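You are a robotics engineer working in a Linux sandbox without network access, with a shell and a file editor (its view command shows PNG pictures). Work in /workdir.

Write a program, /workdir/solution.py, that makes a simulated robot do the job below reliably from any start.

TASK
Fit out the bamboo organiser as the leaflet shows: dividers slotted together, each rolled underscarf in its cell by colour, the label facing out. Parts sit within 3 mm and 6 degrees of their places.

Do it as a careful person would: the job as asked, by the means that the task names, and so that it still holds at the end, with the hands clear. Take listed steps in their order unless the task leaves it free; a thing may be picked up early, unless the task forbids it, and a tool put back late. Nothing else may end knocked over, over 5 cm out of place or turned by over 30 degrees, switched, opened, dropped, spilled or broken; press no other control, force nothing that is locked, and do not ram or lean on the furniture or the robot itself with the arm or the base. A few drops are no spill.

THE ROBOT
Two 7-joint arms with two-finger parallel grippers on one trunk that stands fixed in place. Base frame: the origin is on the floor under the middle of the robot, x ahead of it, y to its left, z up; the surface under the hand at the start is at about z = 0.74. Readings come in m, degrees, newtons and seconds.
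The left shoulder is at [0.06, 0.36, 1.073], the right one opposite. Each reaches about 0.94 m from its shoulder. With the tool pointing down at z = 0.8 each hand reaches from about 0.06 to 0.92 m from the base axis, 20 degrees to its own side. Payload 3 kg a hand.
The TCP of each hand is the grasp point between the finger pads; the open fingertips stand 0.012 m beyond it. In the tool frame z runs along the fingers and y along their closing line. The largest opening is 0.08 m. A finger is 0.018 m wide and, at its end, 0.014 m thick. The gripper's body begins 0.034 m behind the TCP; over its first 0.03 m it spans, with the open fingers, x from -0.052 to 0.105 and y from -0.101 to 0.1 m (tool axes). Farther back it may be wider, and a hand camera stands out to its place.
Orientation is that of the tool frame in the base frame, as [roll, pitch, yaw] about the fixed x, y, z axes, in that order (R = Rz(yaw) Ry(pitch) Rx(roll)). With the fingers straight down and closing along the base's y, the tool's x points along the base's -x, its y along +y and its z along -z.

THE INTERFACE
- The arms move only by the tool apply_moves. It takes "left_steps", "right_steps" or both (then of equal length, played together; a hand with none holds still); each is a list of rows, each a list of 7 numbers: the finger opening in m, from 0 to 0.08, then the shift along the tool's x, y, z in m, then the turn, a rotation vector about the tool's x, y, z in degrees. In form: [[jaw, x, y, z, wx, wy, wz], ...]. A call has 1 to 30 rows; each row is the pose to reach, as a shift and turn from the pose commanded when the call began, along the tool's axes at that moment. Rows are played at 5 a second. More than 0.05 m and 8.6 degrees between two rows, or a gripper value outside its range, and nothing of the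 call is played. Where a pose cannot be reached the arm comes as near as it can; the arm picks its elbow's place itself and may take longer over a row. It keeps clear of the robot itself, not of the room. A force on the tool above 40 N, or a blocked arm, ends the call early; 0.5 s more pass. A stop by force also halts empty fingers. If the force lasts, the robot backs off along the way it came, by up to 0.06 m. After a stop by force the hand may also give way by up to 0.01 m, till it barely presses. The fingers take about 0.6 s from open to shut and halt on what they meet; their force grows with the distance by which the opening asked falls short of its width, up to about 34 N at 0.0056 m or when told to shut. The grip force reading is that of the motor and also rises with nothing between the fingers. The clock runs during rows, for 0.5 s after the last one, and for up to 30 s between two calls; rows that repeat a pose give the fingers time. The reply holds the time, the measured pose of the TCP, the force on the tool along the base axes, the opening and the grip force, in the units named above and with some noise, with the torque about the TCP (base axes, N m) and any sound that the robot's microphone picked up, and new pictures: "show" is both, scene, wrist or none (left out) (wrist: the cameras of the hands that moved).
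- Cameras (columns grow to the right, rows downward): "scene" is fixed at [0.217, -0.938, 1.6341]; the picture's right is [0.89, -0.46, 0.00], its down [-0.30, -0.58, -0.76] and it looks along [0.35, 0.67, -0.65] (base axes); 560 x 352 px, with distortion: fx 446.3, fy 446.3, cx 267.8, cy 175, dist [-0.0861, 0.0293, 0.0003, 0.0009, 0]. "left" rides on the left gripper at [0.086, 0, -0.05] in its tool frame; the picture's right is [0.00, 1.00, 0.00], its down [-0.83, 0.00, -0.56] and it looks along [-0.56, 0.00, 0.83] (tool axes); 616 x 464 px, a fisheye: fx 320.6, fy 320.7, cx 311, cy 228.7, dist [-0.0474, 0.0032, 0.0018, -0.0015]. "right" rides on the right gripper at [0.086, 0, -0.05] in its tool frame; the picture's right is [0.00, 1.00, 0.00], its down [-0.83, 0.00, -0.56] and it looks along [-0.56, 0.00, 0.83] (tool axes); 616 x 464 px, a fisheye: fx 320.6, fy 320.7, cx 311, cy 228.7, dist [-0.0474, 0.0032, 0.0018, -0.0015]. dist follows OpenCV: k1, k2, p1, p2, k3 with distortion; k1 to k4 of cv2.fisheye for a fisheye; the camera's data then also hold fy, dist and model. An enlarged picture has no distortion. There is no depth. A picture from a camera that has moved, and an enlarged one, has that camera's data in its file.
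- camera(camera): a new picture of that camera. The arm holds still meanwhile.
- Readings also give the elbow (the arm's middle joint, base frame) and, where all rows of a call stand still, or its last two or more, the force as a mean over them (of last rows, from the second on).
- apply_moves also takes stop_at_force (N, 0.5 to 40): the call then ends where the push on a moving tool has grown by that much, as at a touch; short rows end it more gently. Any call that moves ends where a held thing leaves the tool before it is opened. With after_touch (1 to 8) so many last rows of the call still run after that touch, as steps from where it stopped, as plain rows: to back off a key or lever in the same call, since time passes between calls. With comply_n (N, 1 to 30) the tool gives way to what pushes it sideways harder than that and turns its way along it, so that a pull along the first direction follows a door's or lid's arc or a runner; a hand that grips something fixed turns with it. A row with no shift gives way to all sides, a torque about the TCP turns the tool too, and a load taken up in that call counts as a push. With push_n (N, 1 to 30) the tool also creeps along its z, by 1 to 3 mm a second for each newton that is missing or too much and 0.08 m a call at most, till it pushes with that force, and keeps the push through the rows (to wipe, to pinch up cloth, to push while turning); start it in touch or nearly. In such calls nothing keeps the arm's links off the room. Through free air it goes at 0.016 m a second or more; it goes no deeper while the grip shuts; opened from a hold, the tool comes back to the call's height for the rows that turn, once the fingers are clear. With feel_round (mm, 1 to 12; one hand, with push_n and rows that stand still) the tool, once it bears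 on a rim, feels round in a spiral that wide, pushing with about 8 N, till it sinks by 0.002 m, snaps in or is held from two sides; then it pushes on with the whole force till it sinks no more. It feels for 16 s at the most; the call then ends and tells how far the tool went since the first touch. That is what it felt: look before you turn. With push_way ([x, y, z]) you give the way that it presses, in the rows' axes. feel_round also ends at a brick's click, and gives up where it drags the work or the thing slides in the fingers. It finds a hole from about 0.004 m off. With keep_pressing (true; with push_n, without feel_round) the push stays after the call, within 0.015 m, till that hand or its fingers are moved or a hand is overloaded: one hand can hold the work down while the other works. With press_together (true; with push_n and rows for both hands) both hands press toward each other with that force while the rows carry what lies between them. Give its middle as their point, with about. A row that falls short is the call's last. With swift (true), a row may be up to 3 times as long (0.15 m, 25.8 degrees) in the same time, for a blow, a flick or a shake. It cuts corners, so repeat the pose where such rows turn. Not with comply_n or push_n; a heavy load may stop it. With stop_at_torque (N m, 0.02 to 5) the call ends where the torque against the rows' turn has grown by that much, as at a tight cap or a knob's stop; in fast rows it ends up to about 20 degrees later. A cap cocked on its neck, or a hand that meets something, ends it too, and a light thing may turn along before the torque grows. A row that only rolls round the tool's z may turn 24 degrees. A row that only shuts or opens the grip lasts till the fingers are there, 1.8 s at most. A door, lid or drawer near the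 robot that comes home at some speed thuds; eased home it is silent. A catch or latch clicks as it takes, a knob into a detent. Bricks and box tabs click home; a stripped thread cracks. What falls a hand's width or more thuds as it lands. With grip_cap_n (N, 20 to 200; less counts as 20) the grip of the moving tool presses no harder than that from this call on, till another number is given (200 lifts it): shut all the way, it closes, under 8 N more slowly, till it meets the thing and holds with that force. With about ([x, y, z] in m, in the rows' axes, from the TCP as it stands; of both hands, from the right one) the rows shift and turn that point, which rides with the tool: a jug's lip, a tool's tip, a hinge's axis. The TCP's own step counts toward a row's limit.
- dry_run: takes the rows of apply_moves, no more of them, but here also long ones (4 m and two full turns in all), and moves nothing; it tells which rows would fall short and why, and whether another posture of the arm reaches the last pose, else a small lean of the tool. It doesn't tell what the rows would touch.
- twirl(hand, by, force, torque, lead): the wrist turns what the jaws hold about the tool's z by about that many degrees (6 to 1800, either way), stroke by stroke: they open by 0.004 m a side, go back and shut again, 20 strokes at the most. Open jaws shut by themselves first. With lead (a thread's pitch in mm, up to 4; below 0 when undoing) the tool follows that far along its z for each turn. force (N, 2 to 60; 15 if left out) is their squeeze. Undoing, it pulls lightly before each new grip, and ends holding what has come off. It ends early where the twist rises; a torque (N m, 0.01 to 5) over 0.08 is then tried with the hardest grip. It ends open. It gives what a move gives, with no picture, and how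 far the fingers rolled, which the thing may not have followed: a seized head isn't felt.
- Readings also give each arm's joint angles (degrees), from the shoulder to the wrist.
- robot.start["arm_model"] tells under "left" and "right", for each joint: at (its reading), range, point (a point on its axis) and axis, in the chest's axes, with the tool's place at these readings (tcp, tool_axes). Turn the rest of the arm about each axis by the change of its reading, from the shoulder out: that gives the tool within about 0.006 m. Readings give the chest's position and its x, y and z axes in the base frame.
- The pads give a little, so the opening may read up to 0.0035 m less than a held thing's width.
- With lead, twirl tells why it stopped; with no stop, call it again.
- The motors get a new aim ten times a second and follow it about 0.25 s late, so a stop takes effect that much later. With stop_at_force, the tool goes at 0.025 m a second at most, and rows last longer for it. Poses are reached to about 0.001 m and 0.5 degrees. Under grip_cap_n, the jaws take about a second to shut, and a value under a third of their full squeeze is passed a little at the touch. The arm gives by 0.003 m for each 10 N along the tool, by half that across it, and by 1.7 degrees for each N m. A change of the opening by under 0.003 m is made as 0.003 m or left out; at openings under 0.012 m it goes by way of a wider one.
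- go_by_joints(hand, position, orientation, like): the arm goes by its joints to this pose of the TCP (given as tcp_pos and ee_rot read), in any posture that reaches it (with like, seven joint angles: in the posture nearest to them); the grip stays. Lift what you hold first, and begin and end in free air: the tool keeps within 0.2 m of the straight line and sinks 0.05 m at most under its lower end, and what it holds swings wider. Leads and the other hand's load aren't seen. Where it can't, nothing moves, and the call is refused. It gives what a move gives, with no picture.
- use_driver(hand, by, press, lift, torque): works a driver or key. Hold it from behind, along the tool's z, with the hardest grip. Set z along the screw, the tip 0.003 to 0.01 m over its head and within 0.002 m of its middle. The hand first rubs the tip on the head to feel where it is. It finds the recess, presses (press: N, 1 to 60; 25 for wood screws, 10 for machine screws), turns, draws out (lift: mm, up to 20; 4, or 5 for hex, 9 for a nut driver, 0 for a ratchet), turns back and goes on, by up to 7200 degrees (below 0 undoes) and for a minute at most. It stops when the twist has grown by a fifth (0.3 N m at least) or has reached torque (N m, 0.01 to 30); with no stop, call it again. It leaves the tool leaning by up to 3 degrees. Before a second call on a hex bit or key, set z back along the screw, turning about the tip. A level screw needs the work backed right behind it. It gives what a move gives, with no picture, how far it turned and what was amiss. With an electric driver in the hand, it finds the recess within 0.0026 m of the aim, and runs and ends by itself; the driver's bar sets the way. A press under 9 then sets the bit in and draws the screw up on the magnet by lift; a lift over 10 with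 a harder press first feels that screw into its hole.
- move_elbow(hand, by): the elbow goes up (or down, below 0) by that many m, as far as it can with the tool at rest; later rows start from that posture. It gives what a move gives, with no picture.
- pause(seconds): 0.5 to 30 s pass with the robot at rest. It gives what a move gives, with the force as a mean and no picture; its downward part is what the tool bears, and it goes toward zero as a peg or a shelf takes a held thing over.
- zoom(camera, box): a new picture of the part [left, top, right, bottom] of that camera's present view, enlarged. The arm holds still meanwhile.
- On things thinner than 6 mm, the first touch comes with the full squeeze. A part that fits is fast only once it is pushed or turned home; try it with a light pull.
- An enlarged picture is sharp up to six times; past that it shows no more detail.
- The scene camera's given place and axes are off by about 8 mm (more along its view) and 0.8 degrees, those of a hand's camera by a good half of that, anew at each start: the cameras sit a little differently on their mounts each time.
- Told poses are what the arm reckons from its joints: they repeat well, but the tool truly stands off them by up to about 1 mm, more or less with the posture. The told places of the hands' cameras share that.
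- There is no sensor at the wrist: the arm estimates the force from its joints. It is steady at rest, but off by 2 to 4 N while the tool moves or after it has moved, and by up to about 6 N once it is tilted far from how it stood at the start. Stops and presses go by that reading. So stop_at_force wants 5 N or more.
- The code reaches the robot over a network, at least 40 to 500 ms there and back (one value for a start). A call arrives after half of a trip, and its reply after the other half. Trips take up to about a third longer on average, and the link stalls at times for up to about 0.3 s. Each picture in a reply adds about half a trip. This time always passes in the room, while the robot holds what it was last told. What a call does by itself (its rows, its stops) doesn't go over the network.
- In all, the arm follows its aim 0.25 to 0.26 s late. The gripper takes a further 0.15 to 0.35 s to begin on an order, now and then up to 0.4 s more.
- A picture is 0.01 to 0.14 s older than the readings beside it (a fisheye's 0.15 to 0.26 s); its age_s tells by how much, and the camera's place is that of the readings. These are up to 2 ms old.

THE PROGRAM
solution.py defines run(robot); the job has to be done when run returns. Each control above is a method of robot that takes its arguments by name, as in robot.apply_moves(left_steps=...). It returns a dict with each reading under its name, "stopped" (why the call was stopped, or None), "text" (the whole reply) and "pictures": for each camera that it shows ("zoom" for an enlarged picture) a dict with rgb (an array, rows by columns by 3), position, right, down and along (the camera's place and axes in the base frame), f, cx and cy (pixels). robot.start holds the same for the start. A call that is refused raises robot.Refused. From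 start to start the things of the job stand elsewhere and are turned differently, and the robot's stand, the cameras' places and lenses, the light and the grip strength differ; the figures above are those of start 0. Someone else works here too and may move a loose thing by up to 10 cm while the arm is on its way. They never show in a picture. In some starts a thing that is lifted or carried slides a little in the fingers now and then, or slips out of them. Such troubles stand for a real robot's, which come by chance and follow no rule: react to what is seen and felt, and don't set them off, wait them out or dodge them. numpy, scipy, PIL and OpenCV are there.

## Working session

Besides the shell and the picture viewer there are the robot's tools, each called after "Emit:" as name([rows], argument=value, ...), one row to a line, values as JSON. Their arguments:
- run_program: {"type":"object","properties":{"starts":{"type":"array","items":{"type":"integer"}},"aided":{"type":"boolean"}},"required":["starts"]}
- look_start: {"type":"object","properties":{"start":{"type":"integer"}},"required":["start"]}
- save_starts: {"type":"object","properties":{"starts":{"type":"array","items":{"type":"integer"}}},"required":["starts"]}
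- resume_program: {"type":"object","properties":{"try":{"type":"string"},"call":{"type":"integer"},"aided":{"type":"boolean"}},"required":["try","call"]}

Start 0 reads:
clock: 0.0
left_tcp_pos: [0.4684, 0.2276, 0.9974]
left_ee_rot: [-180.0, 0.0, -180.0]
left_force: [0.0, 0.0, 0.0]
left_ft_torque: [0.0, 0.0, 0.0]
left_width: 0.08
left_gripper_force: 0.0
left_joint angles: [10.5, -14.7, 7.5, 146.5, 2.5, 48.1, 16.1]
left_elbow: [0.057, 0.3499, 1.3989]
right_tcp_pos: [0.5387, -0.2263, 1.0245]
right_ee_rot: [-180.0, 0.2, -179.9]
right_force: [0.0, 0.0, 0.0]
right_ft_torque: [0.0, 0.0, 0.0]
right_width: 0.08
right_gripper_force: 0.1
right_joint angles: [10.2, -5.6, 5.3, 132.4, 0.6, 53.0, 15.1]
right_elbow: [0.109, -0.343, 1.3961]
chest position: [0.0, 0.0001, 1.0731]
chest axes: [[1.0, 0.0004, 0.0], [-0.0004, 1.0, 0.0], [0.0, 0.0, 1.0]]
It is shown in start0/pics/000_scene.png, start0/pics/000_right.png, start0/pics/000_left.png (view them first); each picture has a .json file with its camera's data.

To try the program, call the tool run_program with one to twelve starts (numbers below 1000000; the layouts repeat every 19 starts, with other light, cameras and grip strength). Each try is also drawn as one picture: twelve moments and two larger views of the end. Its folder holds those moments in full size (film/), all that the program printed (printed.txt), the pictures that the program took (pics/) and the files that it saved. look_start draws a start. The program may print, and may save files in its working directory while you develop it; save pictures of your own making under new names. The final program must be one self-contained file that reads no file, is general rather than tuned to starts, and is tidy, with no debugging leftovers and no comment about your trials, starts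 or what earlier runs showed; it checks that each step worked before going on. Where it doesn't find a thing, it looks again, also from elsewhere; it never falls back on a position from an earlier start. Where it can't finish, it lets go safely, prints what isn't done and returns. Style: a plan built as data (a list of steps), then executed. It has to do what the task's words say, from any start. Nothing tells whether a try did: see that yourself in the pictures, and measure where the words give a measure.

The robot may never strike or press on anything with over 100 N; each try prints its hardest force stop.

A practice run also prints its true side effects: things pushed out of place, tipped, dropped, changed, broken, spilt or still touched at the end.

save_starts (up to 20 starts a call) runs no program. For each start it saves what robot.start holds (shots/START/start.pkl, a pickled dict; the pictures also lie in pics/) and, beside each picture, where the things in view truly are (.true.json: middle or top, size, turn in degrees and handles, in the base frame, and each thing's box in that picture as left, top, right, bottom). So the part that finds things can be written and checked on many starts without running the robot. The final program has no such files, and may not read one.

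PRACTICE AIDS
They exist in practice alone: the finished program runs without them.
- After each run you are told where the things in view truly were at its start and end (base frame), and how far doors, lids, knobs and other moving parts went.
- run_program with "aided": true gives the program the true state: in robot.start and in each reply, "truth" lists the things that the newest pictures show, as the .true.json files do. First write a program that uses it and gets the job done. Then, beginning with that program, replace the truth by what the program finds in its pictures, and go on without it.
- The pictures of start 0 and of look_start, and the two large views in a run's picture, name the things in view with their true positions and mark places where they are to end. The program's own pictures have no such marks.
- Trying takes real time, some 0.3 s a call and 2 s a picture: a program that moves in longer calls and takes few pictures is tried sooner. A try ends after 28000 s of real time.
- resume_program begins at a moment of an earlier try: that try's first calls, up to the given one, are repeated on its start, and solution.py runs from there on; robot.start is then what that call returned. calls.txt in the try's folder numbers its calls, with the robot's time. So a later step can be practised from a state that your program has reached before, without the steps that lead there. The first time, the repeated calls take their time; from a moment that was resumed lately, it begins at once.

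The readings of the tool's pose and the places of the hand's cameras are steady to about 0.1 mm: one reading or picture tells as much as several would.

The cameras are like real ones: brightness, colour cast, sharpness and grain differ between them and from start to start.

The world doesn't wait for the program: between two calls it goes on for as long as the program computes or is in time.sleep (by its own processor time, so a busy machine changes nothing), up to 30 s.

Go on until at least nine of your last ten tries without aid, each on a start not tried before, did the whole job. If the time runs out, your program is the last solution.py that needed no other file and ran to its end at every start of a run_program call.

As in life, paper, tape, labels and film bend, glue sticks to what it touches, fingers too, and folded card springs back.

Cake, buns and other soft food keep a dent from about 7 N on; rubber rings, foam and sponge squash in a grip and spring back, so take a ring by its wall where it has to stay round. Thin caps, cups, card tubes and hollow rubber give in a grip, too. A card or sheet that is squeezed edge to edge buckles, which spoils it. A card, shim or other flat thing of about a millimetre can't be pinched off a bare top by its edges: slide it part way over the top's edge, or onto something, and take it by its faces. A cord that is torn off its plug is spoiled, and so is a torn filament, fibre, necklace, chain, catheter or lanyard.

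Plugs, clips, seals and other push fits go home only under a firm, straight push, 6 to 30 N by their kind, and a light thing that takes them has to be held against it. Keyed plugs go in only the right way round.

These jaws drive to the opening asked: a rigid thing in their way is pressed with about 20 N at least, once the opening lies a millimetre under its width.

```bash
cd /workdir; ls -laR . | head -60; cat start0/pics/*.json; nproc; free -g; python3 -c "import cv2, numpy, scipy; print(cv2.__version__, numpy.__version__, scipy.__version__)"; python3 --version
```

```text
.:
total 16
drwxr-xr-x  4 agent agent 4096 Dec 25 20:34 .
drwxr-xr-x 22 root  root  4096 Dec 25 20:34 ..
drwxr-xr-x  2 agent agent 4096 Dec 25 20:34 pics
drwxr-xr-x  3 agent agent 4096 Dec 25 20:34 start0

./pics:
total 8
drwxr-xr-x 2 agent agent 4096 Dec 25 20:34 .
drwxr-xr-x 4 agent agent 4096 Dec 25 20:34 ..

./start0:
total 12
drwxr-xr-x 3 agent agent 4096 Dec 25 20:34 .
drwxr-xr-x 4 agent agent 4096 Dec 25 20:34 ..
drwxr-xr-x 2 agent agent 4096 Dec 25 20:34 pics

./start0/pics:
total 1116
drwxr-xr-x 2 agent agent   4096 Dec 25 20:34 .
drwxr-xr-x 3 agent agent   4096 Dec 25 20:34 ..
-rw-r--r-- 1 agent agent    274 Jan  1  1970 000_left.json
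-rw-r--r-- 1 agent agent 446216 Jan  1  1970 000_left.png
-rw-r--r-- 1 agent agent    273 Jan  1  1970 000_right.json
-rw-r--r-- 1 agent agent 372794 Jan  1  1970 000_right.png
-rw-r--r-- 1 agent agent    275 Jan  1  1970 000_scene.json
-rw-r--r-- 1 agent agent 296417 Jan  1  1970 000_scene.png
{"position": [0.3816, 0.2275, 1.0477], "right": [-0.0006, 1.0, -0.0007], "down": [0.8265, 0.0009, 0.5629], "along": [0.5629, -0.0003, -0.8265], "f": 320.6, "cx": 311.0, "cy": 228.7, "fy": 320.7, "dist": [-0.0474, 0.0032, 0.0018, -0.0015], "model": "fisheye", "age_s": 0.165}{"position": [0.452, -0.2268, 1.0756], "right": [-0.0012, 1.0, -0.0007], "down": [0.8252, 0.0014, 0.5648], "along": [0.5648, 0.0001, -0.8252], "f": 320.6, "cx": 311.0, "cy": 228.7, "fy": 320.7, "dist": [-0.0474, 0.0032, 0.0018, -0.0015], "model": "fisheye", "age_s": 0.192}{"position": [0.217, -0.938, 1.6341], "right": [0.8854, -0.4648, 0.0], "down": [-0.3019, -0.5752, -0.7603], "along": [0.3534, 0.6732, -0.6496], "f": 446.3, "cx": 267.8, "cy": 175.0, "fy": 446.3, "dist": [-0.0861, 0.0293, 0.0003, 0.0009, 0], "model": "radial", "age_s": 0.085}2
               total        used        free      shared  buff/cache   available
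Mem:               3           0           3           0           0           3
Swap:              0           0           0
4.12.0 2.3.5 1.16.1
Python 3.13.15
```

View /workdir/start0/pics/000_scene.png

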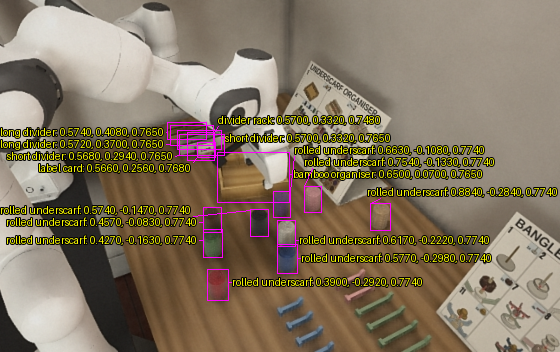

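View /workdir/start0/pics/000_right.png

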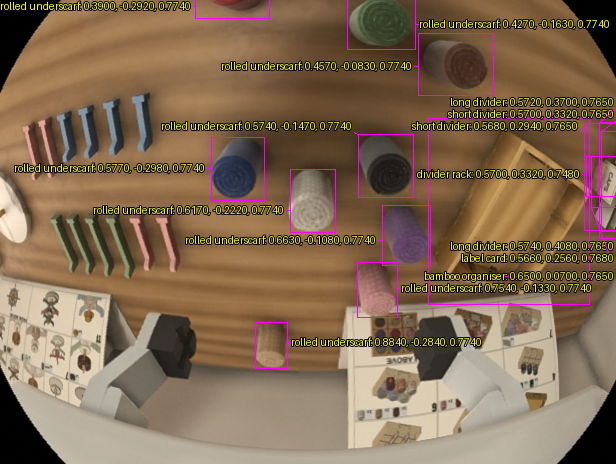

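View /workdir/start0/pics/000_left.png

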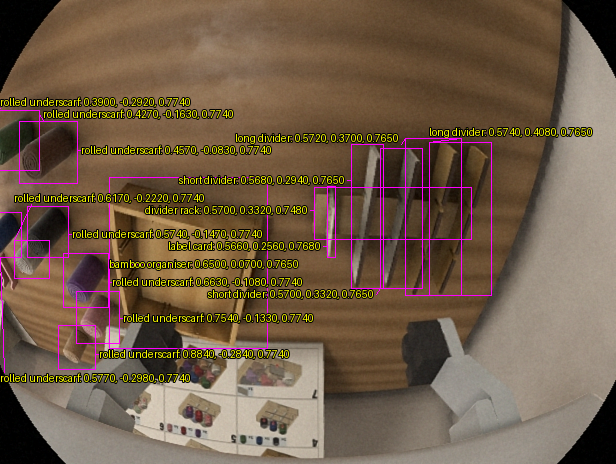

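Emit:
save_starts(starts=[0,1,2,3,4,5,6,7,8,9,10,11,12,13,14,15,16,17,18])

```text
shots/0: start.pkl, pics/000_scene.true.json, pics/000_right.true.json, pics/000_left.true.json
shots/1: start.pkl, pics/000_scene.true.json, pics/000_right.true.json, pics/000_left.true.json
shots/2: start.pkl, pics/000_scene.true.json, pics/000_right.true.json, pics/000_left.true.json
shots/3: start.pkl, pics/000_scene.true.json, pics/000_right.true.json, pics/000_left.true.json
shots/4: start.pkl, pics/000_scene.true.json, pics/000_right.true.json, pics/000_left.true.json
shots/5: start.pkl, pics/000_scene.true.json, pics/000_right.true.json, pics/000_left.true.json
shots/6: start.pkl, pics/000_scene.true.json, pics/000_right.true.json, pics/000_left.true.json
shots/7: start.pkl, pics/000_scene.true.json, pics/000_right.true.json, pics/000_left.true.json
shots/8: start.pkl, pics/000_scene.true.json, pics/000_right.true.json, pics/000_left.true.json
shots/9: start.pkl, pics/000_scene.true.json, pics/000_right.true.json, pics/000_left.true.json
shots/10: start.pkl, pics/000_scene.true.json, pics/000_right.true.json, pics/000_left.true.json
shots/11: start.pkl, pics/000_scene.true.json, pics/000_right.true.json, pics/000_left.true.json
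shots/12: start.pkl, pics/000_scene.true.json, pics/000_right.true.json, pics/000_left.true.json
shots/13: start.pkl, pics/000_scene.true.json, pics/000_right.true.json, pics/000_left.true.json
shots/14: start.pkl, pics/000_scene.true.json, pics/000_right.true.json, pics/000_left.true.json
shots/15: start.pkl, pics/000_scene.true.json, pics/000_right.true.json, pics/000_left.true.json
shots/16: start.pkl, pics/000_scene.true.json, pics/000_right.true.json, pics/000_left.true.json
shots/17: start.pkl, pics/000_scene.true.json, pics/000_right.true.json, pics/000_left.true.json
shots/18: start.pkl, pics/000_scene.true.json, pics/000_right.true.json, pics/000_left.true.json
```

```bash
cd /workdir; ls shots/0 shots/0/pics; cat shots/0/pics/000_scene.true.json; python3 -c "
import pickle
d=pickle.load(open('shots/0/start.pkl','rb'))
for k,v in d.items():
    if k=='pictures':
        for c,p in v.items():
            print(c,{a:(b if a!='rgb' else b.shape) for a,b in p.items()})
    else: print(k,':',v)
"
```

```text
shots/0:
pics
start.pkl

shots/0/pics:
000_left.json
000_left.png
000_left.true.json
000_right.json
000_right.png
000_right.true.json
000_scene.json
000_scene.png
000_scene.true.json
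{"time_s": 0.0, "things": [{"name": "bamboo organiser", "centre": [0.65, 0.07, 0.765], "size": [0.204, 0.182, 0.05], "yaw": 163.0, "tilt": 0, "foot_top_z": [0.74, 0.79], "box": [217, 152, 289, 202]}, {"name": "long divider", "centre": [0.574, 0.408, 0.765], "size": [0.187, 0.004, 0.04], "yaw": -3.0, "tilt": 0, "foot_top_z": [0.745, 0.785], "box": [167, 122, 206, 139]}, {"name": "short divider", "centre": [0.57, 0.332, 0.765], "size": [0.16, 0.004, 0.04], "yaw": -3.0, "tilt": 0, "foot_top_z": [0.745, 0.785], "box": [177, 130, 221, 149]}, {"name": "long divider", "centre": [0.572, 0.37, 0.765], "size": [0.187, 0.004, 0.04], "yaw": -3.0, "tilt": 0, "foot_top_z": [0.745, 0.785], "box": [170, 125, 213, 145]}, {"name": "short divider", "centre": [0.568, 0.294, 0.765], "size": [0.16, 0.004, 0.04], "yaw": -3.0, "tilt": 0, "foot_top_z": [0.745, 0.785], "box": [179, 134, 224, 155]}, {"name": "label card", "centre": [0.566, 0.256, 0.768], "size": [0.06, 0.002, 0.046], "yaw": -3.0, "tilt": 0, "foot_top_z": [0.745, 0.791], "box": [197, 142, 215, 157]}, {"name": "rolled underscarf", "centre": [0.617, -0.222, 0.774], "size": [0.046, 0.045, 0.068], "yaw": 69.0, "tilt": 0, "foot_top_z": [0.74, 0.808], "box": [277, 220, 295, 246]}, {"name": "rolled underscarf", "centre": [0.884, -0.284, 0.774], "size": [0.046, 0.045, 0.068], "yaw": -144.0, "tilt": 0, "foot_top_z": [0.74, 0.808], "box": [370, 203, 390, 230]}, {"name": "rolled underscarf", "centre": [0.457, -0.083, 0.774], "size": [0.046, 0.045, 0.068], "yaw": -155.0, "tilt": 0, "foot_top_z": [0.74, 0.808], "box": [203, 207, 221, 232]}, {"name": "rolled underscarf", "centre": [0.754, -0.133, 0.774], "size": [0.046, 0.045, 0.068], "yaw": -22.0, "tilt": 0, "foot_top_z": [0.74, 0.808], "box": [304, 186, 321, 212]}, {"name": "rolled underscarf",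 "centre": [0.39, -0.292, 0.774], "size": [0.046, 0.045, 0.068], "yaw": 158.0, "tilt": 0, "foot_top_z": [0.74, 0.808], "box": [207, 269, 228, 300]}, {"name": "rolled underscarf", "centre": [0.663, -0.108, 0.774], "size": [0.046, 0.045, 0.068], "yaw": -28.0, "tilt": 0, "foot_top_z": [0.74, 0.808], "box": [273, 191, 290, 217]}, {"name": "rolled underscarf", "centre": [0.427, -0.163, 0.774], "size": [0.046, 0.045, 0.068], "yaw": -180.0, "tilt": 0, "foot_top_z": [0.74, 0.808], "box": [203, 229, 222, 257]}, {"name": "rolled underscarf", "centre": [0.577, -0.298, 0.774], "size": [0.046, 0.045, 0.068], "yaw": 164.0, "tilt": 0, "foot_top_z": [0.74, 0.808], "box": [277, 244, 297, 273]}, {"name": "rolled underscarf", "centre": [0.574, -0.147, 0.774], "size": [0.046, 0.045, 0.068], "yaw": 79.0, "tilt": 0, "foot_top_z": [0.74, 0.808], "box": [250, 209, 268, 236]}, {"name": "divider rack", "centre": [0.57, 0.332, 0.748], "size": [0.184, 0.05, 0.017], "yaw": -93.0, "tilt": 0, "foot_top_z": [0.74, 0.757], "box": [187, 132, 214, 160]}]}stopped : None
text : clock: 0.0
left_tcp_pos: [0.4684, 0.2276, 0.9974]
left_ee_rot: [-180.0, 0.0, -180.0]
left_force: [0.0, 0.0, 0.0]
left_ft_torque: [0.0, 0.0, 0.0]
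left_width: 0.08
left_gripper_force: 0.0
left_joint angles: [10.5, -14.7, 7.5, 146.5, 2.5, 48.1, 16.1]
left_elbow: [0.057, 0.3499, 1.3989]
right_tcp_pos: [0.5387, -0.2263, 1.0245]
right_ee_rot: [-180.0, 0.2, -179.9]
right_force: [0.0, 0.0, 0.0]
right_ft_torque: [0.0, 0.0, 0.0]
right_width: 0.08
right_gripper_force: 0.1
right_joint angles: [10.2, -5.6, 5.3, 132.4, 0.6, 53.0, 15.1]
right_elbow: [0.109, -0.343, 1.3961]
chest position: [0.0, 0.0001, 1.0731]
chest axes: [[1.0, 0.0004, 0.0], [-0.0004, 1.0, 0.0], [0.0, 0.0, 1.0]]
clock : 0.0
left_tcp_pos : [0.4684, 0.2276, 0.9974]
left_ee_rot : [-180.0, 0.0, -180.0]
left_force : [0.0, 0.0, 0.0]
left_ft_torque : [0.0, 0.0, 0.0]
left_width : 0.08
left_gripper_force : 0.0
left_joint angles : [10.5, -14.7, 7.5, 146.5, 2.5, 48.1, 16.1]
left_elbow : [0.057, 0.3499, 1.3989]
right_tcp_pos : [0.5387, -0.2263, 1.0245]
right_ee_rot : [-180.0, 0.2, -179.9]
right_force : [0.0, 0.0, 0.0]
right_ft_torque : [0.0, 0.0, 0.0]
right_width : 0.08
right_gripper_force : 0.1
right_joint angles : [10.2, -5.6, 5.3, 132.4, 0.6, 53.0, 15.1]
right_elbow : [0.109, -0.343, 1.3961]
chest position : [0.0, 0.0001, 1.0731]
chest axes : [[1.0, 0.0004, 0.0], [-0.0004, 1.0, 0.0], [0.0, 0.0, 1.0]]
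scene {'position': array([ 0.217 , -0.938 ,  1.6341]), 'right': array([ 0.8854, -0.4648,  0.    ]), 'down': array([-0.3019, -0.5752, -0.7603]), 'along': array([ 0.3534,  0.6732, -0.6496]), 'f': 446.3, 'cx': 267.8, 'cy': 175.0, 'fy': 446.3, 'dist': array([-0.0861,  0.0293,  0.0003,  0.0009,  0.    ]), 'model': 'radial', 'age_s': 0.085, 'rgb': (352, 560, 3)}
right {'position': array([ 0.452 , -0.2268,  1.0756]), 'right': array([-1.2e-03,  1.0e+00, -7.0e-04]), 'down': array([0.8252, 0.0014, 0.5648]), 'along': array([ 5.648e-01,  1.000e-04, -8.252e-01]), 'f': 320.6, 'cx': 311.0, 'cy': 228.7, 'fy': 320.7, 'dist': array([-0.0474,  0.0032,  0.0018, -0.0015]), 'model': 'fisheye', 'age_s': 0.192, 'rgb': (464, 616, 3)}
left {'position': array([0.3816, 0.2275, 1.0477]), 'right': array([-6.e-04,  1.e+00, -7.e-04]), 'down': array([0.8265, 0.0009, 0.5629]), 'along': array([ 5.629e-01, -3.000e-04, -8.265e-01]), 'f': 320.6, 'cx': 311.0, 'cy': 228.7, 'fy': 320.7, 'dist': array([-0.0474,  0.0032,  0.0018, -0.0015]), 'model': 'fisheye', 'age_s': 0.165, 'rgb': (464, 616, 3)}
arm_model : {'left': {'at': [10.5, -14.67, 7.48, 146.45, 2.52, 48.11, 16.06], 'range': [[-164.0, 164.0], [-99.0, 99.0], [-164.0, 164.0], [6.0, 174.0], [-164.0, 164.0], [-33.0, 179.0], [-209.0, 119.0]], 'point': [[0.06, 0.36, 0.0], [0.06, 0.36, 0.0], [-0.0187, 0.3746, 0.3057], [0.0572, 0.3496, 0.3264], [0.3838, 0.2519, 0.1315], [0.3838, 0.2519, 0.1315], [0.4684, 0.2275, 0.0245]], 'axis': [[0.0, 0.0, -1.0], [0.1823, 0.9833, 0.0], [0.249, -0.0462, -0.9674], [0.3045, 0.9519, 0.033], [-0.7156, 0.2058, 0.6674], [0.2766, 0.961, 0.0002], [-0.0004, -0.0001, 1.0]], 'slides': [False, False, False, False, False, False, False], 'tcp': [0.4685, 0.2275, -0.0755], 'tool_axes': [[-1.0, 0.0, -0.0004], [0.0, 1.0, 0.0001], [0.0004, 0.0001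, -1.0]]}, 'right': {'at': [10.25, -5.61, 5.28, 132.43, 0.6, 53.01, 15.09], 'range': [[-164.0, 164.0], [-99.0, 99.0], [-164.0, 164.0], [6.0, 174.0], [-164.0, 164.0], [-33.0, 179.0], [-209.0, 119.0]], 'point': [[0.06, -0.36, 0.0], [0.06, -0.36, 0.0], [0.0296, -0.3655, 0.3145], [0.1087, -0.3435, 0.3225], [0.4529, -0.2495, 0.1583], [0.4529, -0.2495, 0.1583], [0.5381, -0.2266, 0.0515]], 'axis': [[0.0, 0.0, 1.0], [-0.1779, 0.9841, 0.0], [-0.0961, -0.0174, 0.9952], [-0.2673, 0.9636, -0.009], [0.7726, 0.2087, -0.5996], [-0.2612, 0.9653, -0.0006], [0.0027, 0.0001, -1.0]], 'slides': [False, False, False, False, False, False, False], 'tcp': [0.5384, -0.2265, -0.0485], 'tool_axes': [[-1.0, -0.0009, -0.0027], [-0.0009, 1.0, 0.0001], [0.0027, 0.0001, -1.0]]}}
```

```bash
cd /workdir; cat > t_sum.py <<'E'
import json,pickle,glob
for s in range(19):
    d=pickle.load(open(f'shots/{s}/start.pkl','rb'))
    print('== start',s,d['left_tcp_pos'],d['left_ee_rot'],d['right_tcp_pos'],d['right_ee_rot'],d['chest position'], 'scene',d['pictures']['scene']['position'],d['pictures']['scene']['along'])
    T={}
    for c in ('scene','left','right'):
        for t in json.load(open(f'shots/{s}/pics/000_{c}.true.json'))['things']:
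            T[(t['name'],tuple(t['centre']))]=t
    for k,t in sorted(T.items()):
        if t['name']!='rolled underscarf':
            print('  ',t['name'],t['centre'],t['size'],t['yaw'],t['tilt'],t['foot_top_z'])
    r=[t for t in T.values() if t['name']=='rolled underscarf']
    print('   rolls',len(r),r[0]['size'],r[0]['foot_top_z'],[tuple(t['centre'][:2]) for t in r])
E
python3 t_sum.py
python3 -c "
from PIL import Image
for c,n,(w,h) in (('scene',4,(560,352)),):
  for part in range(2):
    M=Image.new('RGB',(w*3,h*4))
    for i in range(12):
        s=part*12+i
        if s>18: break
        M.paste(Image.open(f'shots/{s}/pics/000_{c}.png'),((i%3)*w,(i//3)*h))
    M.save(f'pics/m_{c}{part}.png')
"
```

```text
== start 0 [0.4684, 0.2276, 0.9974] [-180.0, 0.0, -180.0] [0.5387, -0.2263, 1.0245] [-180.0, 0.2, -179.9] [0.0, 0.0001, 1.0731] scene [ 0.217  -0.938   1.6341] [ 0.3534  0.6732 -0.6496]
   bamboo organiser [0.65, 0.07, 0.765] [0.204, 0.182, 0.05] 163.0 0 [0.74, 0.79]
   divider rack [0.57, 0.332, 0.748] [0.184, 0.05, 0.017] -93.0 0 [0.74, 0.757]
   label card [0.566, 0.256, 0.768] [0.06, 0.002, 0.046] -3.0 0 [0.745, 0.791]
   long divider [0.572, 0.37, 0.765] [0.187, 0.004, 0.04] -3.0 0 [0.745, 0.785]
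   long divider [0.574, 0.408, 0.765] [0.187, 0.004, 0.04] -3.0 0 [0.745, 0.785]
   short divider [0.568, 0.294, 0.765] [0.16, 0.004, 0.04] -3.0 0 [0.745, 0.785]
   short divider [0.57, 0.332, 0.765] [0.16, 0.004, 0.04] -3.0 0 [0.745, 0.785]
   rolls 9 [0.046, 0.045, 0.068] [0.74, 0.808] [(0.617, -0.222), (0.884, -0.284), (0.457, -0.083), (0.754, -0.133), (0.39, -0.292), (0.663, -0.108), (0.427, -0.163), (0.577, -0.298), (0.574, -0.147)]
== start 1 [0.5513, 0.2314, 1.0967] [-180.0, 0.0, 180.0] [0.5279, -0.2236, 1.0058] [180.0, 0.0, -179.9] [0.0, -0.0001, 1.073] scene [ 0.3553 -0.0663  1.7549] [ 0.2802  0.171  -0.9446]
   bamboo organiser [0.572, 0.045, 0.765] [0.204, 0.182, 0.05] -8.0 0 [0.74, 0.79]
   label card [0.657, 0.217, 0.768] [0.06, 0.002, 0.046] 28.0 0 [0.745, 0.791]
   long divider [0.586, 0.351, 0.765] [0.187, 0.004, 0.04] 28.0 0 [0.745, 0.785]
   long divider [0.604, 0.318, 0.765] [0.187, 0.004, 0.04] 28.0 0 [0.745, 0.785]
   short arm [0.574, -0.415, 0.754] [0.065, 0.016, 0.028] 0.0 0 [0.74, 0.768]
   short divider [0.621, 0.284, 0.765] [0.16, 0.004, 0.04] 28.0 0 [0.745, 0.785]
   short divider [0.639, 0.25, 0.765] [0.16, 0.004, 0.04] 28.0 0 [0.745, 0.785]
   rolls 9 [0.046, 0.045, 0.068] [0.74, 0.808] [(0.659, -0.215), (0.757, -0.242), (0.466, -0.113), (0.737, 0.069), (0.559, -0.34), (0.751, -0.126), (0.501, -0.192), (0.708, -0.326), (0.883, -0.183)]
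== start 2 [0.5417, 0.2338, 1.0299] [180.0, -0.1, -179.9] [0.5161, -0.1285, 1.0448] [180.0, -0.1, 180.0] [-0.0001, 0.0, 1.0729] scene [ 0.0224 -1.2225  1.7373] [ 0.4008  0.7506 -0.5253]
   bamboo organiser [0.71, 0.11, 0.765] [0.204, 0.182, 0.05] -41.0 0 [0.74, 0.79]
   divider rack [0.713, 0.388, 0.748] [0.184, 0.05, 0.017] -98.0 0 [0.74, 0.757]
   label card [0.703, 0.313, 0.768] [0.06, 0.002, 0.046] -8.0 0 [0.745, 0.791]
   long divider [0.719, 0.426, 0.765] [0.187, 0.004, 0.04] -8.0 0 [0.745, 0.785]
   long divider [0.724, 0.464, 0.765] [0.187, 0.004, 0.04] -8.0 0 [0.745, 0.785]
   short divider [0.708, 0.351, 0.765] [0.16, 0.004, 0.04] -8.0 0 [0.745, 0.785]
   short divider [0.713, 0.388, 0.765] [0.16, 0.004, 0.04] -8.0 0 [0.745, 0.785]
   rolls 9 [0.046, 0.045, 0.068] [0.74, 0.808] [(0.709, -0.186), (0.846, -0.275), (0.509, 0.012), (0.79, -0.085), (0.594, -0.228), (0.662, -0.111), (0.468, -0.086), (0.683, -0.284), (0.81, -0.179)]
== start 3 [0.4924, 0.1568, 1.0643] [180.0, 0.0, -180.0] [0.5603, -0.243, 1.0232] [-180.0, 0.0, -180.0] [0.0001, -0.0002, 1.073] scene [ 0.42   -0.76    1.8647] [ 0.1901  0.5848 -0.7885]
   bamboo organiser [0.665, 0.054, 0.765] [0.204, 0.182, 0.05] -14.0 0 [0.74, 0.79]
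   label card [0.734, 0.258, 0.768] [0.06, 0.002, 0.046] 20.0 0 [0.745, 0.791]
   long divider [0.681, 0.4, 0.765] [0.187, 0.004, 0.04] 20.0 0 [0.745, 0.785]
   long divider [0.694, 0.365, 0.765] [0.187, 0.004, 0.04] 20.0 0 [0.745, 0.785]
   short arm [0.624, -0.415, 0.754] [0.065, 0.016, 0.028] 0.0 0 [0.74, 0.768]
   short divider [0.708, 0.329, 0.765] [0.16, 0.004, 0.04] 20.0 0 [0.745, 0.785]
   short divider [0.721, 0.293, 0.765] [0.16, 0.004, 0.04] 20.0 0 [0.745, 0.785]
   rolls 9 [0.046, 0.045, 0.068] [0.74, 0.808] [(0.684, -0.252), (0.764, -0.357), (0.565, -0.164), (0.8, -0.136), (0.569, -0.347), (0.656, -0.127), (0.569, -0.241), (0.659, -0.348), (0.796, -0.231)]
== start 4 [0.6217, 0.3088, 1.086] [-180.0, 0.0, 180.0] [0.5676, -0.2188, 1.0333] [180.0, 0.0, -180.0] [-0.0, -0.0001, 1.073] scene [ 0.2309 -0.7085  1.1432] [ 0.4967  0.8079 -0.3171]
   bamboo organiser [0.707, 0.126, 0.765] [0.204, 0.182, 0.05] -76.0 0 [0.74, 0.79]
   label card [0.603, 0.289, 0.768] [0.06, 0.002, 0.046] -22.0 0 [0.745, 0.791]
   long divider [0.647, 0.394, 0.765] [0.187, 0.004, 0.04] -22.0 0 [0.745, 0.785]
   long divider [0.661, 0.429, 0.765] [0.187, 0.004, 0.04] -22.0 0 [0.745, 0.785]
   short arm [0.624, -0.365, 0.754] [0.065, 0.016, 0.028] 0.0 0 [0.74, 0.768]
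   short divider [0.618, 0.324, 0.765] [0.16, 0.004, 0.04] -22.0 0 [0.745, 0.785]
   short divider [0.632, 0.359, 0.765] [0.16, 0.004, 0.04] -22.0 0 [0.745, 0.785]
   rolls 9 [0.046, 0.045, 0.068] [0.74, 0.808] [(0.631, -0.13), (0.825, -0.272), (0.466, -0.021), (0.787, -0.064), (0.638, -0.295), (0.63, -0.045), (0.5, -0.141), (0.722, -0.252), (0.78, -0.137)]
== start 5 [0.4891, 0.2273, 1.0193] [180.0, 0.0, -180.0] [0.4667, -0.2415, 1.0657] [-180.0, 0.0, -180.0] [0.0, -0.0, 1.0728] scene [-0.2702 -1.624   1.9748] [ 0.4316  0.7388 -0.5176]
   bamboo organiser [0.714, 0.072, 0.765] [0.204, 0.182, 0.05] -24.0 0 [0.74, 0.79]
   divider rack [0.709, 0.311, 0.748] [0.184, 0.05, 0.017] -102.0 0 [0.74, 0.757]
   label card [0.693, 0.237, 0.768] [0.06, 0.002, 0.046] -12.0 0 [0.745, 0.791]
   long divider [0.717, 0.348, 0.765] [0.187, 0.004, 0.04] -12.0 0 [0.745, 0.785]
   long divider [0.725, 0.385, 0.765] [0.187, 0.004, 0.04] -12.0 0 [0.745, 0.785]
   short divider [0.701, 0.274, 0.765] [0.16, 0.004, 0.04] -12.0 0 [0.745, 0.785]
   short divider [0.709, 0.311, 0.765] [0.16, 0.004, 0.04] -12.0 0 [0.745, 0.785]
   rolls 9 [0.046, 0.045, 0.068] [0.74, 0.808] [(0.587, -0.245), (0.844, -0.279), (0.412, -0.015), (0.798, -0.103), (0.568, -0.342), (0.655, -0.138), (0.508, -0.16), (0.715, -0.29), (0.753, -0.183)]
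== start 6 [0.5453, 0.1631, 1.0741] [-179.9, 0.0, -179.9] [0.5595, -0.2839, 1.0096] [-180.0, 0.0, 180.0] [-0.0, 0.0, 1.0727] scene [0.4484 0.1517 1.7952] [ 0.1824 -0.0944 -0.9787]
   bamboo organiser [0.709, 0.055, 0.765] [0.204, 0.182, 0.05] 150.0 0 [0.74, 0.79]
   label card [0.719, 0.261, 0.768] [0.06, 0.002, 0.046] 8.0 0 [0.745, 0.791]
   long divider [0.698, 0.411, 0.765] [0.187, 0.004, 0.04] 8.0 0 [0.745, 0.785]
   long divider [0.703, 0.374, 0.765] [0.187, 0.004, 0.04] 8.0 0 [0.745, 0.785]
   short arm [0.574, -0.415, 0.754] [0.065, 0.016, 0.028] 0.0 0 [0.74, 0.768]
   short divider [0.708, 0.336, 0.765] [0.16, 0.004, 0.04] 8.0 0 [0.745, 0.785]
   short divider [0.714, 0.298, 0.765] [0.16, 0.004, 0.04] 8.0 0 [0.745, 0.785]
   rolls 9 [0.046, 0.045, 0.068] [0.74, 0.808] [(0.682, -0.215), (0.829, -0.301), (0.502, -0.12), (0.776, -0.123), (0.492, -0.225), (0.63, -0.123), (0.582, -0.211), (0.605, -0.296), (0.808, -0.197)]
== start 7 [0.5816, 0.2643, 1.0044] [180.0, 0.0, 180.0] [0.524, -0.1227, 1.0624] [180.0, 0.0, -180.0] [0.0001, -0.0001, 1.0729] scene [0.3549 0.3429 1.8038] [ 0.1576 -0.142  -0.9772]
   bamboo organiser [0.613, 0.15, 0.765] [0.204, 0.182, 0.05] 81.0 0 [0.74, 0.79]
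   divider rack [0.492, 0.426, 0.748] [0.184, 0.05, 0.017] -98.0 0 [0.74, 0.757]
   label card [0.482, 0.351, 0.768] [0.06, 0.002, 0.046] -8.0 0 [0.745, 0.791]
   long divider [0.498, 0.464, 0.765] [0.187, 0.004, 0.04] -8.0 0 [0.745, 0.785]
   long divider [0.503, 0.502, 0.765] [0.187, 0.004, 0.04] -8.0 0 [0.745, 0.785]
   short divider [0.487, 0.389, 0.765] [0.16, 0.004, 0.04] -8.0 0 [0.745, 0.785]
   short divider [0.492, 0.426, 0.765] [0.16, 0.004, 0.04] -8.0 0 [0.745, 0.785]
   rolls 9 [0.046, 0.045, 0.068] [0.74, 0.808] [(0.584, -0.162), (0.722, -0.26), (0.44, -0.004), (0.786, -0.036), (0.505, -0.22), (0.631, -0.069), (0.462, -0.127), (0.605, -0.276), (0.769, -0.148)]
== start 8 [0.5459, 0.2878, 1.0678] [-180.0, 0.0, -179.9] [0.5662, -0.1911, 1.0212] [180.0, 0.0, -179.9] [0.0, -0.0001, 1.0732] scene [0.4244 0.0277 1.7809] [ 0.1905  0.0313 -0.9812]
   bamboo organiser [0.713, 0.158, 0.765] [0.204, 0.182, 0.05] -86.0 0 [0.74, 0.79]
   label card [0.646, 0.334, 0.768] [0.06, 0.002, 0.046] -35.0 0 [0.745, 0.791]
   long divider [0.711, 0.428, 0.765] [0.187, 0.004, 0.04] -35.0 0 [0.745, 0.785]
   long divider [0.733, 0.459, 0.765] [0.187, 0.004, 0.04] -35.0 0 [0.745, 0.785]
   short arm [0.574, -0.315, 0.754] [0.065, 0.016, 0.028] 0.0 0 [0.74, 0.768]
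   short divider [0.668, 0.365, 0.765] [0.16, 0.004, 0.04] -35.0 0 [0.745, 0.785]
   short divider [0.689, 0.396, 0.765] [0.16, 0.004, 0.04] -35.0 0 [0.745, 0.785]
   rolls 9 [0.046, 0.045, 0.068] [0.74, 0.808] [(0.59, -0.088), (0.767, -0.195), (0.548, 0.101), (0.786, -0.026), (0.392, -0.19), (0.708, -0.005), (0.394, -0.04), (0.683, -0.246), (0.678, -0.124)]
== start 9 [0.5284, 0.1731, 1.0399] [180.0, -0.1, 180.0] [0.6156, -0.2448, 1.0314] [-180.0, 0.0, -179.9] [0.0002, 0.0001, 1.0729] scene [ 0.0083 -0.9148  1.383 ] [ 0.5208  0.7293 -0.4437]
   bamboo organiser [0.632, 0.032, 0.765] [0.204, 0.182, 0.05] -101.0 0 [0.74, 0.79]
   divider rack [0.613, 0.26, 0.748] [0.184, 0.05, 0.017] -116.0 0 [0.74, 0.757]
   label card [0.58, 0.191, 0.768] [0.06, 0.002, 0.046] -26.0 0 [0.745, 0.791]
   long divider [0.63, 0.294, 0.765] [0.187, 0.004, 0.04] -26.0 0 [0.745, 0.785]
   long divider [0.646, 0.328, 0.765] [0.187, 0.004, 0.04] -26.0 0 [0.745, 0.785]
   short divider [0.597, 0.226, 0.765] [0.16, 0.004, 0.04] -26.0 0 [0.745, 0.785]
   short divider [0.613, 0.26, 0.765] [0.16, 0.004, 0.04] -26.0 0 [0.745, 0.785]
   rolls 9 [0.046, 0.045, 0.068] [0.74, 0.808] [(0.716, -0.231), (0.905, -0.236), (0.579, -0.141), (0.751, -0.147), (0.553, -0.349), (0.654, -0.152), (0.464, -0.109), (0.591, -0.237), (0.816, -0.233)]
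== start 10 [0.609, 0.3287, 1.0603] [180.0, 0.0, -180.0] [0.5167, -0.2151, 1.0758] [-180.0, 0.0, 180.0] [0.0002, -0.0001, 1.0731] scene [-0.1632 -0.7186  2.149 ] [ 0.4959  0.4263 -0.7565]
   bamboo organiser [0.736, 0.075, 0.765] [0.204, 0.182, 0.05] -19.0 0 [0.74, 0.79]
   divider rack [0.758, 0.338, 0.748] [0.184, 0.05, 0.017] -64.0 0 [0.74, 0.757]
   label card [0.792, 0.269, 0.768] [0.06, 0.002, 0.046] 26.0 0 [0.745, 0.791]
   long divider [0.725, 0.406, 0.765] [0.187, 0.004, 0.04] 26.0 0 [0.745, 0.785]
   long divider [0.742, 0.372, 0.765] [0.187, 0.004, 0.04] 26.0 0 [0.745, 0.785]
   short divider [0.758, 0.338, 0.765] [0.16, 0.004, 0.04] 26.0 0 [0.745, 0.785]
   short divider [0.775, 0.303, 0.765] [0.16, 0.004, 0.04] 26.0 0 [0.745, 0.785]
   rolls 9 [0.046, 0.045, 0.068] [0.74, 0.808] [(0.698, -0.212), (0.886, -0.321), (0.563, -0.079), (0.834, -0.123), (0.497, -0.226), (0.673, -0.137), (0.604, -0.182), (0.763, -0.298), (0.778, -0.21)]
== start 11 [0.5183, 0.2399, 0.9977] [180.0, -0.1, -179.8] [0.5564, -0.2389, 1.0486] [180.0, 0.0, -179.9] [-0.0001, -0.0001, 1.0729] scene [-0.0388 -0.9249  1.4273] [ 0.496   0.7337 -0.4645]
   bamboo organiser [0.554, 0.056, 0.765] [0.204, 0.182, 0.05] 108.0 0 [0.74, 0.79]
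   divider rack [0.602, 0.329, 0.748] [0.184, 0.05, 0.017] -71.0 0 [0.74, 0.757]
   label card [0.627, 0.257, 0.768] [0.06, 0.002, 0.046] 19.0 0 [0.745, 0.791]
   long divider [0.578, 0.401, 0.765] [0.187, 0.004, 0.04] 19.0 0 [0.745, 0.785]
   long divider [0.59, 0.365, 0.765] [0.187, 0.004, 0.04] 19.0 0 [0.745, 0.785]
   short divider [0.602, 0.329, 0.765] [0.16, 0.004, 0.04] 19.0 0 [0.745, 0.785]
   short divider [0.615, 0.293, 0.765] [0.16, 0.004, 0.04] 19.0 0 [0.745, 0.785]
   rolls 9 [0.046, 0.045, 0.068] [0.74, 0.808] [(0.618, -0.218), (0.855, -0.203), (0.506, -0.122), (0.706, -0.134), (0.498, -0.315), (0.608, -0.13), (0.46, -0.212), (0.69, -0.359), (0.708, -0.26)]
== start 12 [0.5894, 0.2639, 1.0461] [-180.0, 0.0, 180.0] [0.6188, -0.3041, 1.0866] [-180.0, 0.0, -179.9] [-0.0, 0.0, 1.0728] scene [ 0.4238 -0.0267  1.7811] [ 0.1855 -0.0045 -0.9826]
   bamboo organiser [0.659, 0.074, 0.765] [0.204, 0.182, 0.05] 170.0 0 [0.74, 0.79]
   divider rack [0.628, 0.313, 0.748] [0.184, 0.05, 0.017] -76.0 0 [0.74, 0.757]
   label card [0.646, 0.24, 0.768] [0.06, 0.002, 0.046] 14.0 0 [0.745, 0.791]
   long divider [0.609, 0.387, 0.765] [0.187, 0.004, 0.04] 14.0 0 [0.745, 0.785]
   long divider [0.618, 0.35, 0.765] [0.187, 0.004, 0.04] 14.0 0 [0.745, 0.785]
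   short divider [0.628, 0.313, 0.765] [0.16, 0.004, 0.04] 14.0 0 [0.745, 0.785]
   short divider [0.637, 0.276, 0.765] [0.16, 0.004, 0.04] 14.0 0 [0.745, 0.785]
   rolls 9 [0.046, 0.045, 0.068] [0.74, 0.808] [(0.587, -0.238), (0.878, -0.209), (0.567, -0.111), (0.78, -0.098), (0.47, -0.33), (0.658, -0.148), (0.384, -0.141), (0.682, -0.334), (0.663, -0.251)]
== start 13 [0.4832, 0.2323, 1.0305] [-180.0, 0.0, -180.0] [0.5132, -0.2314, 1.0464] [-180.0, 0.0, 180.0] [-0.0002, -0.0001, 1.0729] scene [ 0.2955 -0.9663  1.5754] [ 0.3024  0.7493 -0.5892]
   bamboo organiser [0.672, 0.064, 0.765] [0.204, 0.182, 0.05] 82.0 0 [0.74, 0.79]
   label card [0.789, 0.26, 0.768] [0.06, 0.002, 0.046] 17.0 0 [0.745, 0.791]
   long divider [0.745, 0.406, 0.765] [0.187, 0.004, 0.04] 17.0 0 [0.745, 0.785]
   long divider [0.756, 0.37, 0.765] [0.187, 0.004, 0.04] 17.0 0 [0.745, 0.785]
   short arm [0.574, -0.415, 0.754] [0.065, 0.016, 0.028] 0.0 0 [0.74, 0.768]
   short divider [0.767, 0.333, 0.765] [0.16, 0.004, 0.04] 17.0 0 [0.745, 0.785]
   short divider [0.778, 0.297, 0.765] [0.16, 0.004, 0.04] 17.0 0 [0.745, 0.785]
   rolls 9 [0.046, 0.045, 0.068] [0.74, 0.808] [(0.709, -0.188), (0.796, -0.316), (0.493, -0.16), (0.714, -0.118), (0.593, -0.323), (0.6, -0.139), (0.618, -0.216), (0.711, -0.334), (0.783, -0.193)]
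== start 14 [0.5182, 0.2127, 1.0704] [180.0, -0.1, -180.0] [0.6458, -0.2382, 1.0006] [180.0, 0.0, 179.9] [0.0001, -0.0, 1.073] scene [ 0.1416 -0.5585  1.367 ] [ 0.457   0.6444 -0.6131]
   bamboo organiser [0.658, 0.109, 0.765] [0.204, 0.182, 0.05] -99.0 0 [0.74, 0.79]
   label card [0.623, 0.286, 0.768] [0.06, 0.002, 0.046] 15.0 0 [0.745, 0.791]
   long divider [0.585, 0.433, 0.765] [0.187, 0.004, 0.04] 15.0 0 [0.745, 0.785]
   long divider [0.595, 0.396, 0.765] [0.187, 0.004, 0.04] 15.0 0 [0.745, 0.785]
   medium arm [0.694, -0.365, 0.754] [0.084, 0.016, 0.028] 0.0 0 [0.74, 0.768]
   short divider [0.604, 0.359, 0.765] [0.16, 0.004, 0.04] 15.0 0 [0.745, 0.785]
   short divider [0.614, 0.322, 0.765] [0.16, 0.004, 0.04] 15.0 0 [0.745, 0.785]
   rolls 9 [0.046, 0.045, 0.068] [0.74, 0.808] [(0.538, -0.157), (0.687, -0.259), (0.485, -0.065), (0.733, -0.061), (0.613, -0.233), (0.617, -0.097), (0.476, -0.264), (0.608, -0.299), (0.761, -0.135)]
== start 15 [0.5485, 0.1725, 1.0459] [180.0, 0.0, 180.0] [0.6641, -0.2187, 1.0826] [-180.0, 0.0, -179.9] [0.0, 0.0, 1.0731] scene [ 0.0925 -0.552   1.3932] [ 0.5705  0.5211 -0.6348]
   bamboo organiser [0.672, 0.076, 0.765] [0.204, 0.182, 0.05] 172.0 0 [0.74, 0.79]
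   divider rack [0.639, 0.334, 0.748] [0.184, 0.05, 0.017] -52.0 0 [0.74, 0.757]
   label card [0.685, 0.274, 0.768] [0.06, 0.002, 0.046] 38.0 0 [0.745, 0.791]
   long divider [0.593, 0.395, 0.765] [0.187, 0.004, 0.04] 38.0 0 [0.745, 0.785]
   long divider [0.616, 0.364, 0.765] [0.187, 0.004, 0.04] 38.0 0 [0.745, 0.785]
   short divider [0.639, 0.334, 0.765] [0.16, 0.004, 0.04] 38.0 0 [0.745, 0.785]
   short divider [0.662, 0.304, 0.765] [0.16, 0.004, 0.04] 38.0 0 [0.745, 0.785]
   rolls 9 [0.046, 0.045, 0.068] [0.74, 0.808] [(0.626, -0.229), (0.788, -0.306), (0.52, -0.097), (0.751, -0.098), (0.381, -0.163), (0.622, -0.076), (0.456, -0.195), (0.667, -0.318), (0.811, -0.231)]
== start 16 [0.5228, 0.3644, 1.048] [-180.0, 0.0, 179.9] [0.6651, -0.137, 1.0394] [180.0, 0.0, -180.0] [-0.0001, 0.0001, 1.0729] scene [ 0.1775 -0.775   2.2242] [ 0.321   0.5019 -0.8032]
   bamboo organiser [0.686, 0.165, 0.765] [0.204, 0.182, 0.05] 25.0 0 [0.74, 0.79]
   label card [0.681, 0.368, 0.768] [0.06, 0.002, 0.046] -18.0 0 [0.745, 0.791]
   long divider [0.716, 0.477, 0.765] [0.187, 0.004, 0.04] -18.0 0 [0.745, 0.785]
   long divider [0.727, 0.513, 0.765] [0.187, 0.004, 0.04] -18.0 0 [0.745, 0.785]
   short arm [0.624, -0.315, 0.754] [0.065, 0.016, 0.028] 0.0 0 [0.74, 0.768]
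   short divider [0.692, 0.404, 0.765] [0.16, 0.004, 0.04] -18.0 0 [0.745, 0.785]
   short divider [0.704, 0.44, 0.765] [0.16, 0.004, 0.04] -18.0 0 [0.745, 0.785]
   rolls 9 [0.046, 0.045, 0.068] [0.74, 0.808] [(0.771, -0.114), (0.851, -0.227), (0.623, -0.054), (0.855, -0.06), (0.575, -0.226), (0.864, 0.046), (0.496, -0.031), (0.684, -0.135), (0.756, -0.033)]
== start 17 [0.5591, 0.2734, 1.019] [-180.0, -0.1, -179.9] [0.5641, -0.2725, 1.0817] [180.0, 0.0, -179.9] [0.0001, -0.0, 1.0732] scene [ 0.281  -0.9664  1.5216] [ 0.3166  0.7637 -0.5626]
   bamboo organiser [0.7, 0.063, 0.765] [0.204, 0.182, 0.05] 2.0 0 [0.74, 0.79]
   divider rack [0.693, 0.283, 0.748] [0.184, 0.05, 0.017] -64.0 0 [0.74, 0.757]
   label card [0.726, 0.215, 0.768] [0.06, 0.002, 0.046] 26.0 0 [0.745, 0.791]
   long divider [0.66, 0.351, 0.765] [0.187, 0.004, 0.04] 26.0 0 [0.745, 0.785]
   long divider [0.676, 0.317, 0.765] [0.187, 0.004, 0.04] 26.0 0 [0.745, 0.785]
   short divider [0.693, 0.283, 0.765] [0.16, 0.004, 0.04] 26.0 0 [0.745, 0.785]
   short divider [0.71, 0.249, 0.765] [0.16, 0.004, 0.04] 26.0 0 [0.745, 0.785]
   rolls 9 [0.046, 0.045, 0.068] [0.74, 0.808] [(0.723, -0.239), (0.829, -0.311), (0.513, -0.061), (0.807, -0.091), (0.588, -0.315), (0.702, -0.085), (0.642, -0.214), (0.682, -0.336), (0.867, -0.23)]
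== start 18 [0.5991, 0.2989, 1.0571] [180.0, 0.0, -179.9] [0.5292, -0.1936, 1.0295] [180.0, 0.0, -180.0] [-0.0001, -0.0, 1.0731] scene [ 0.3    -0.8256  1.1115] [ 0.3808  0.8711 -0.31  ]
   bamboo organiser [0.6, 0.064, 0.765] [0.204, 0.182, 0.05] -98.0 0 [0.74, 0.79]
   divider rack [0.665, 0.334, 0.748] [0.184, 0.05, 0.017] -106.0 0 [0.74, 0.757]
   label card [0.645, 0.261, 0.768] [0.06, 0.002, 0.046] -16.0 0 [0.745, 0.791]
   long divider [0.676, 0.37, 0.765] [0.187, 0.004, 0.04] -16.0 0 [0.745, 0.785]
   long divider [0.686, 0.407, 0.765] [0.187, 0.004, 0.04] -16.0 0 [0.745, 0.785]
   short divider [0.655, 0.297, 0.765] [0.16, 0.004, 0.04] -16.0 0 [0.745, 0.785]
   short divider [0.665, 0.334, 0.765] [0.16, 0.004, 0.04] -16.0 0 [0.745, 0.785]
   rolls 9 [0.046, 0.045, 0.068] [0.74, 0.808] [(0.576, -0.19), (0.804, -0.311), (0.474, -0.151), (0.699, -0.1), (0.542, -0.361), (0.607, -0.114), (0.327, -0.102), (0.615, -0.314), (0.672, -0.191)]
```

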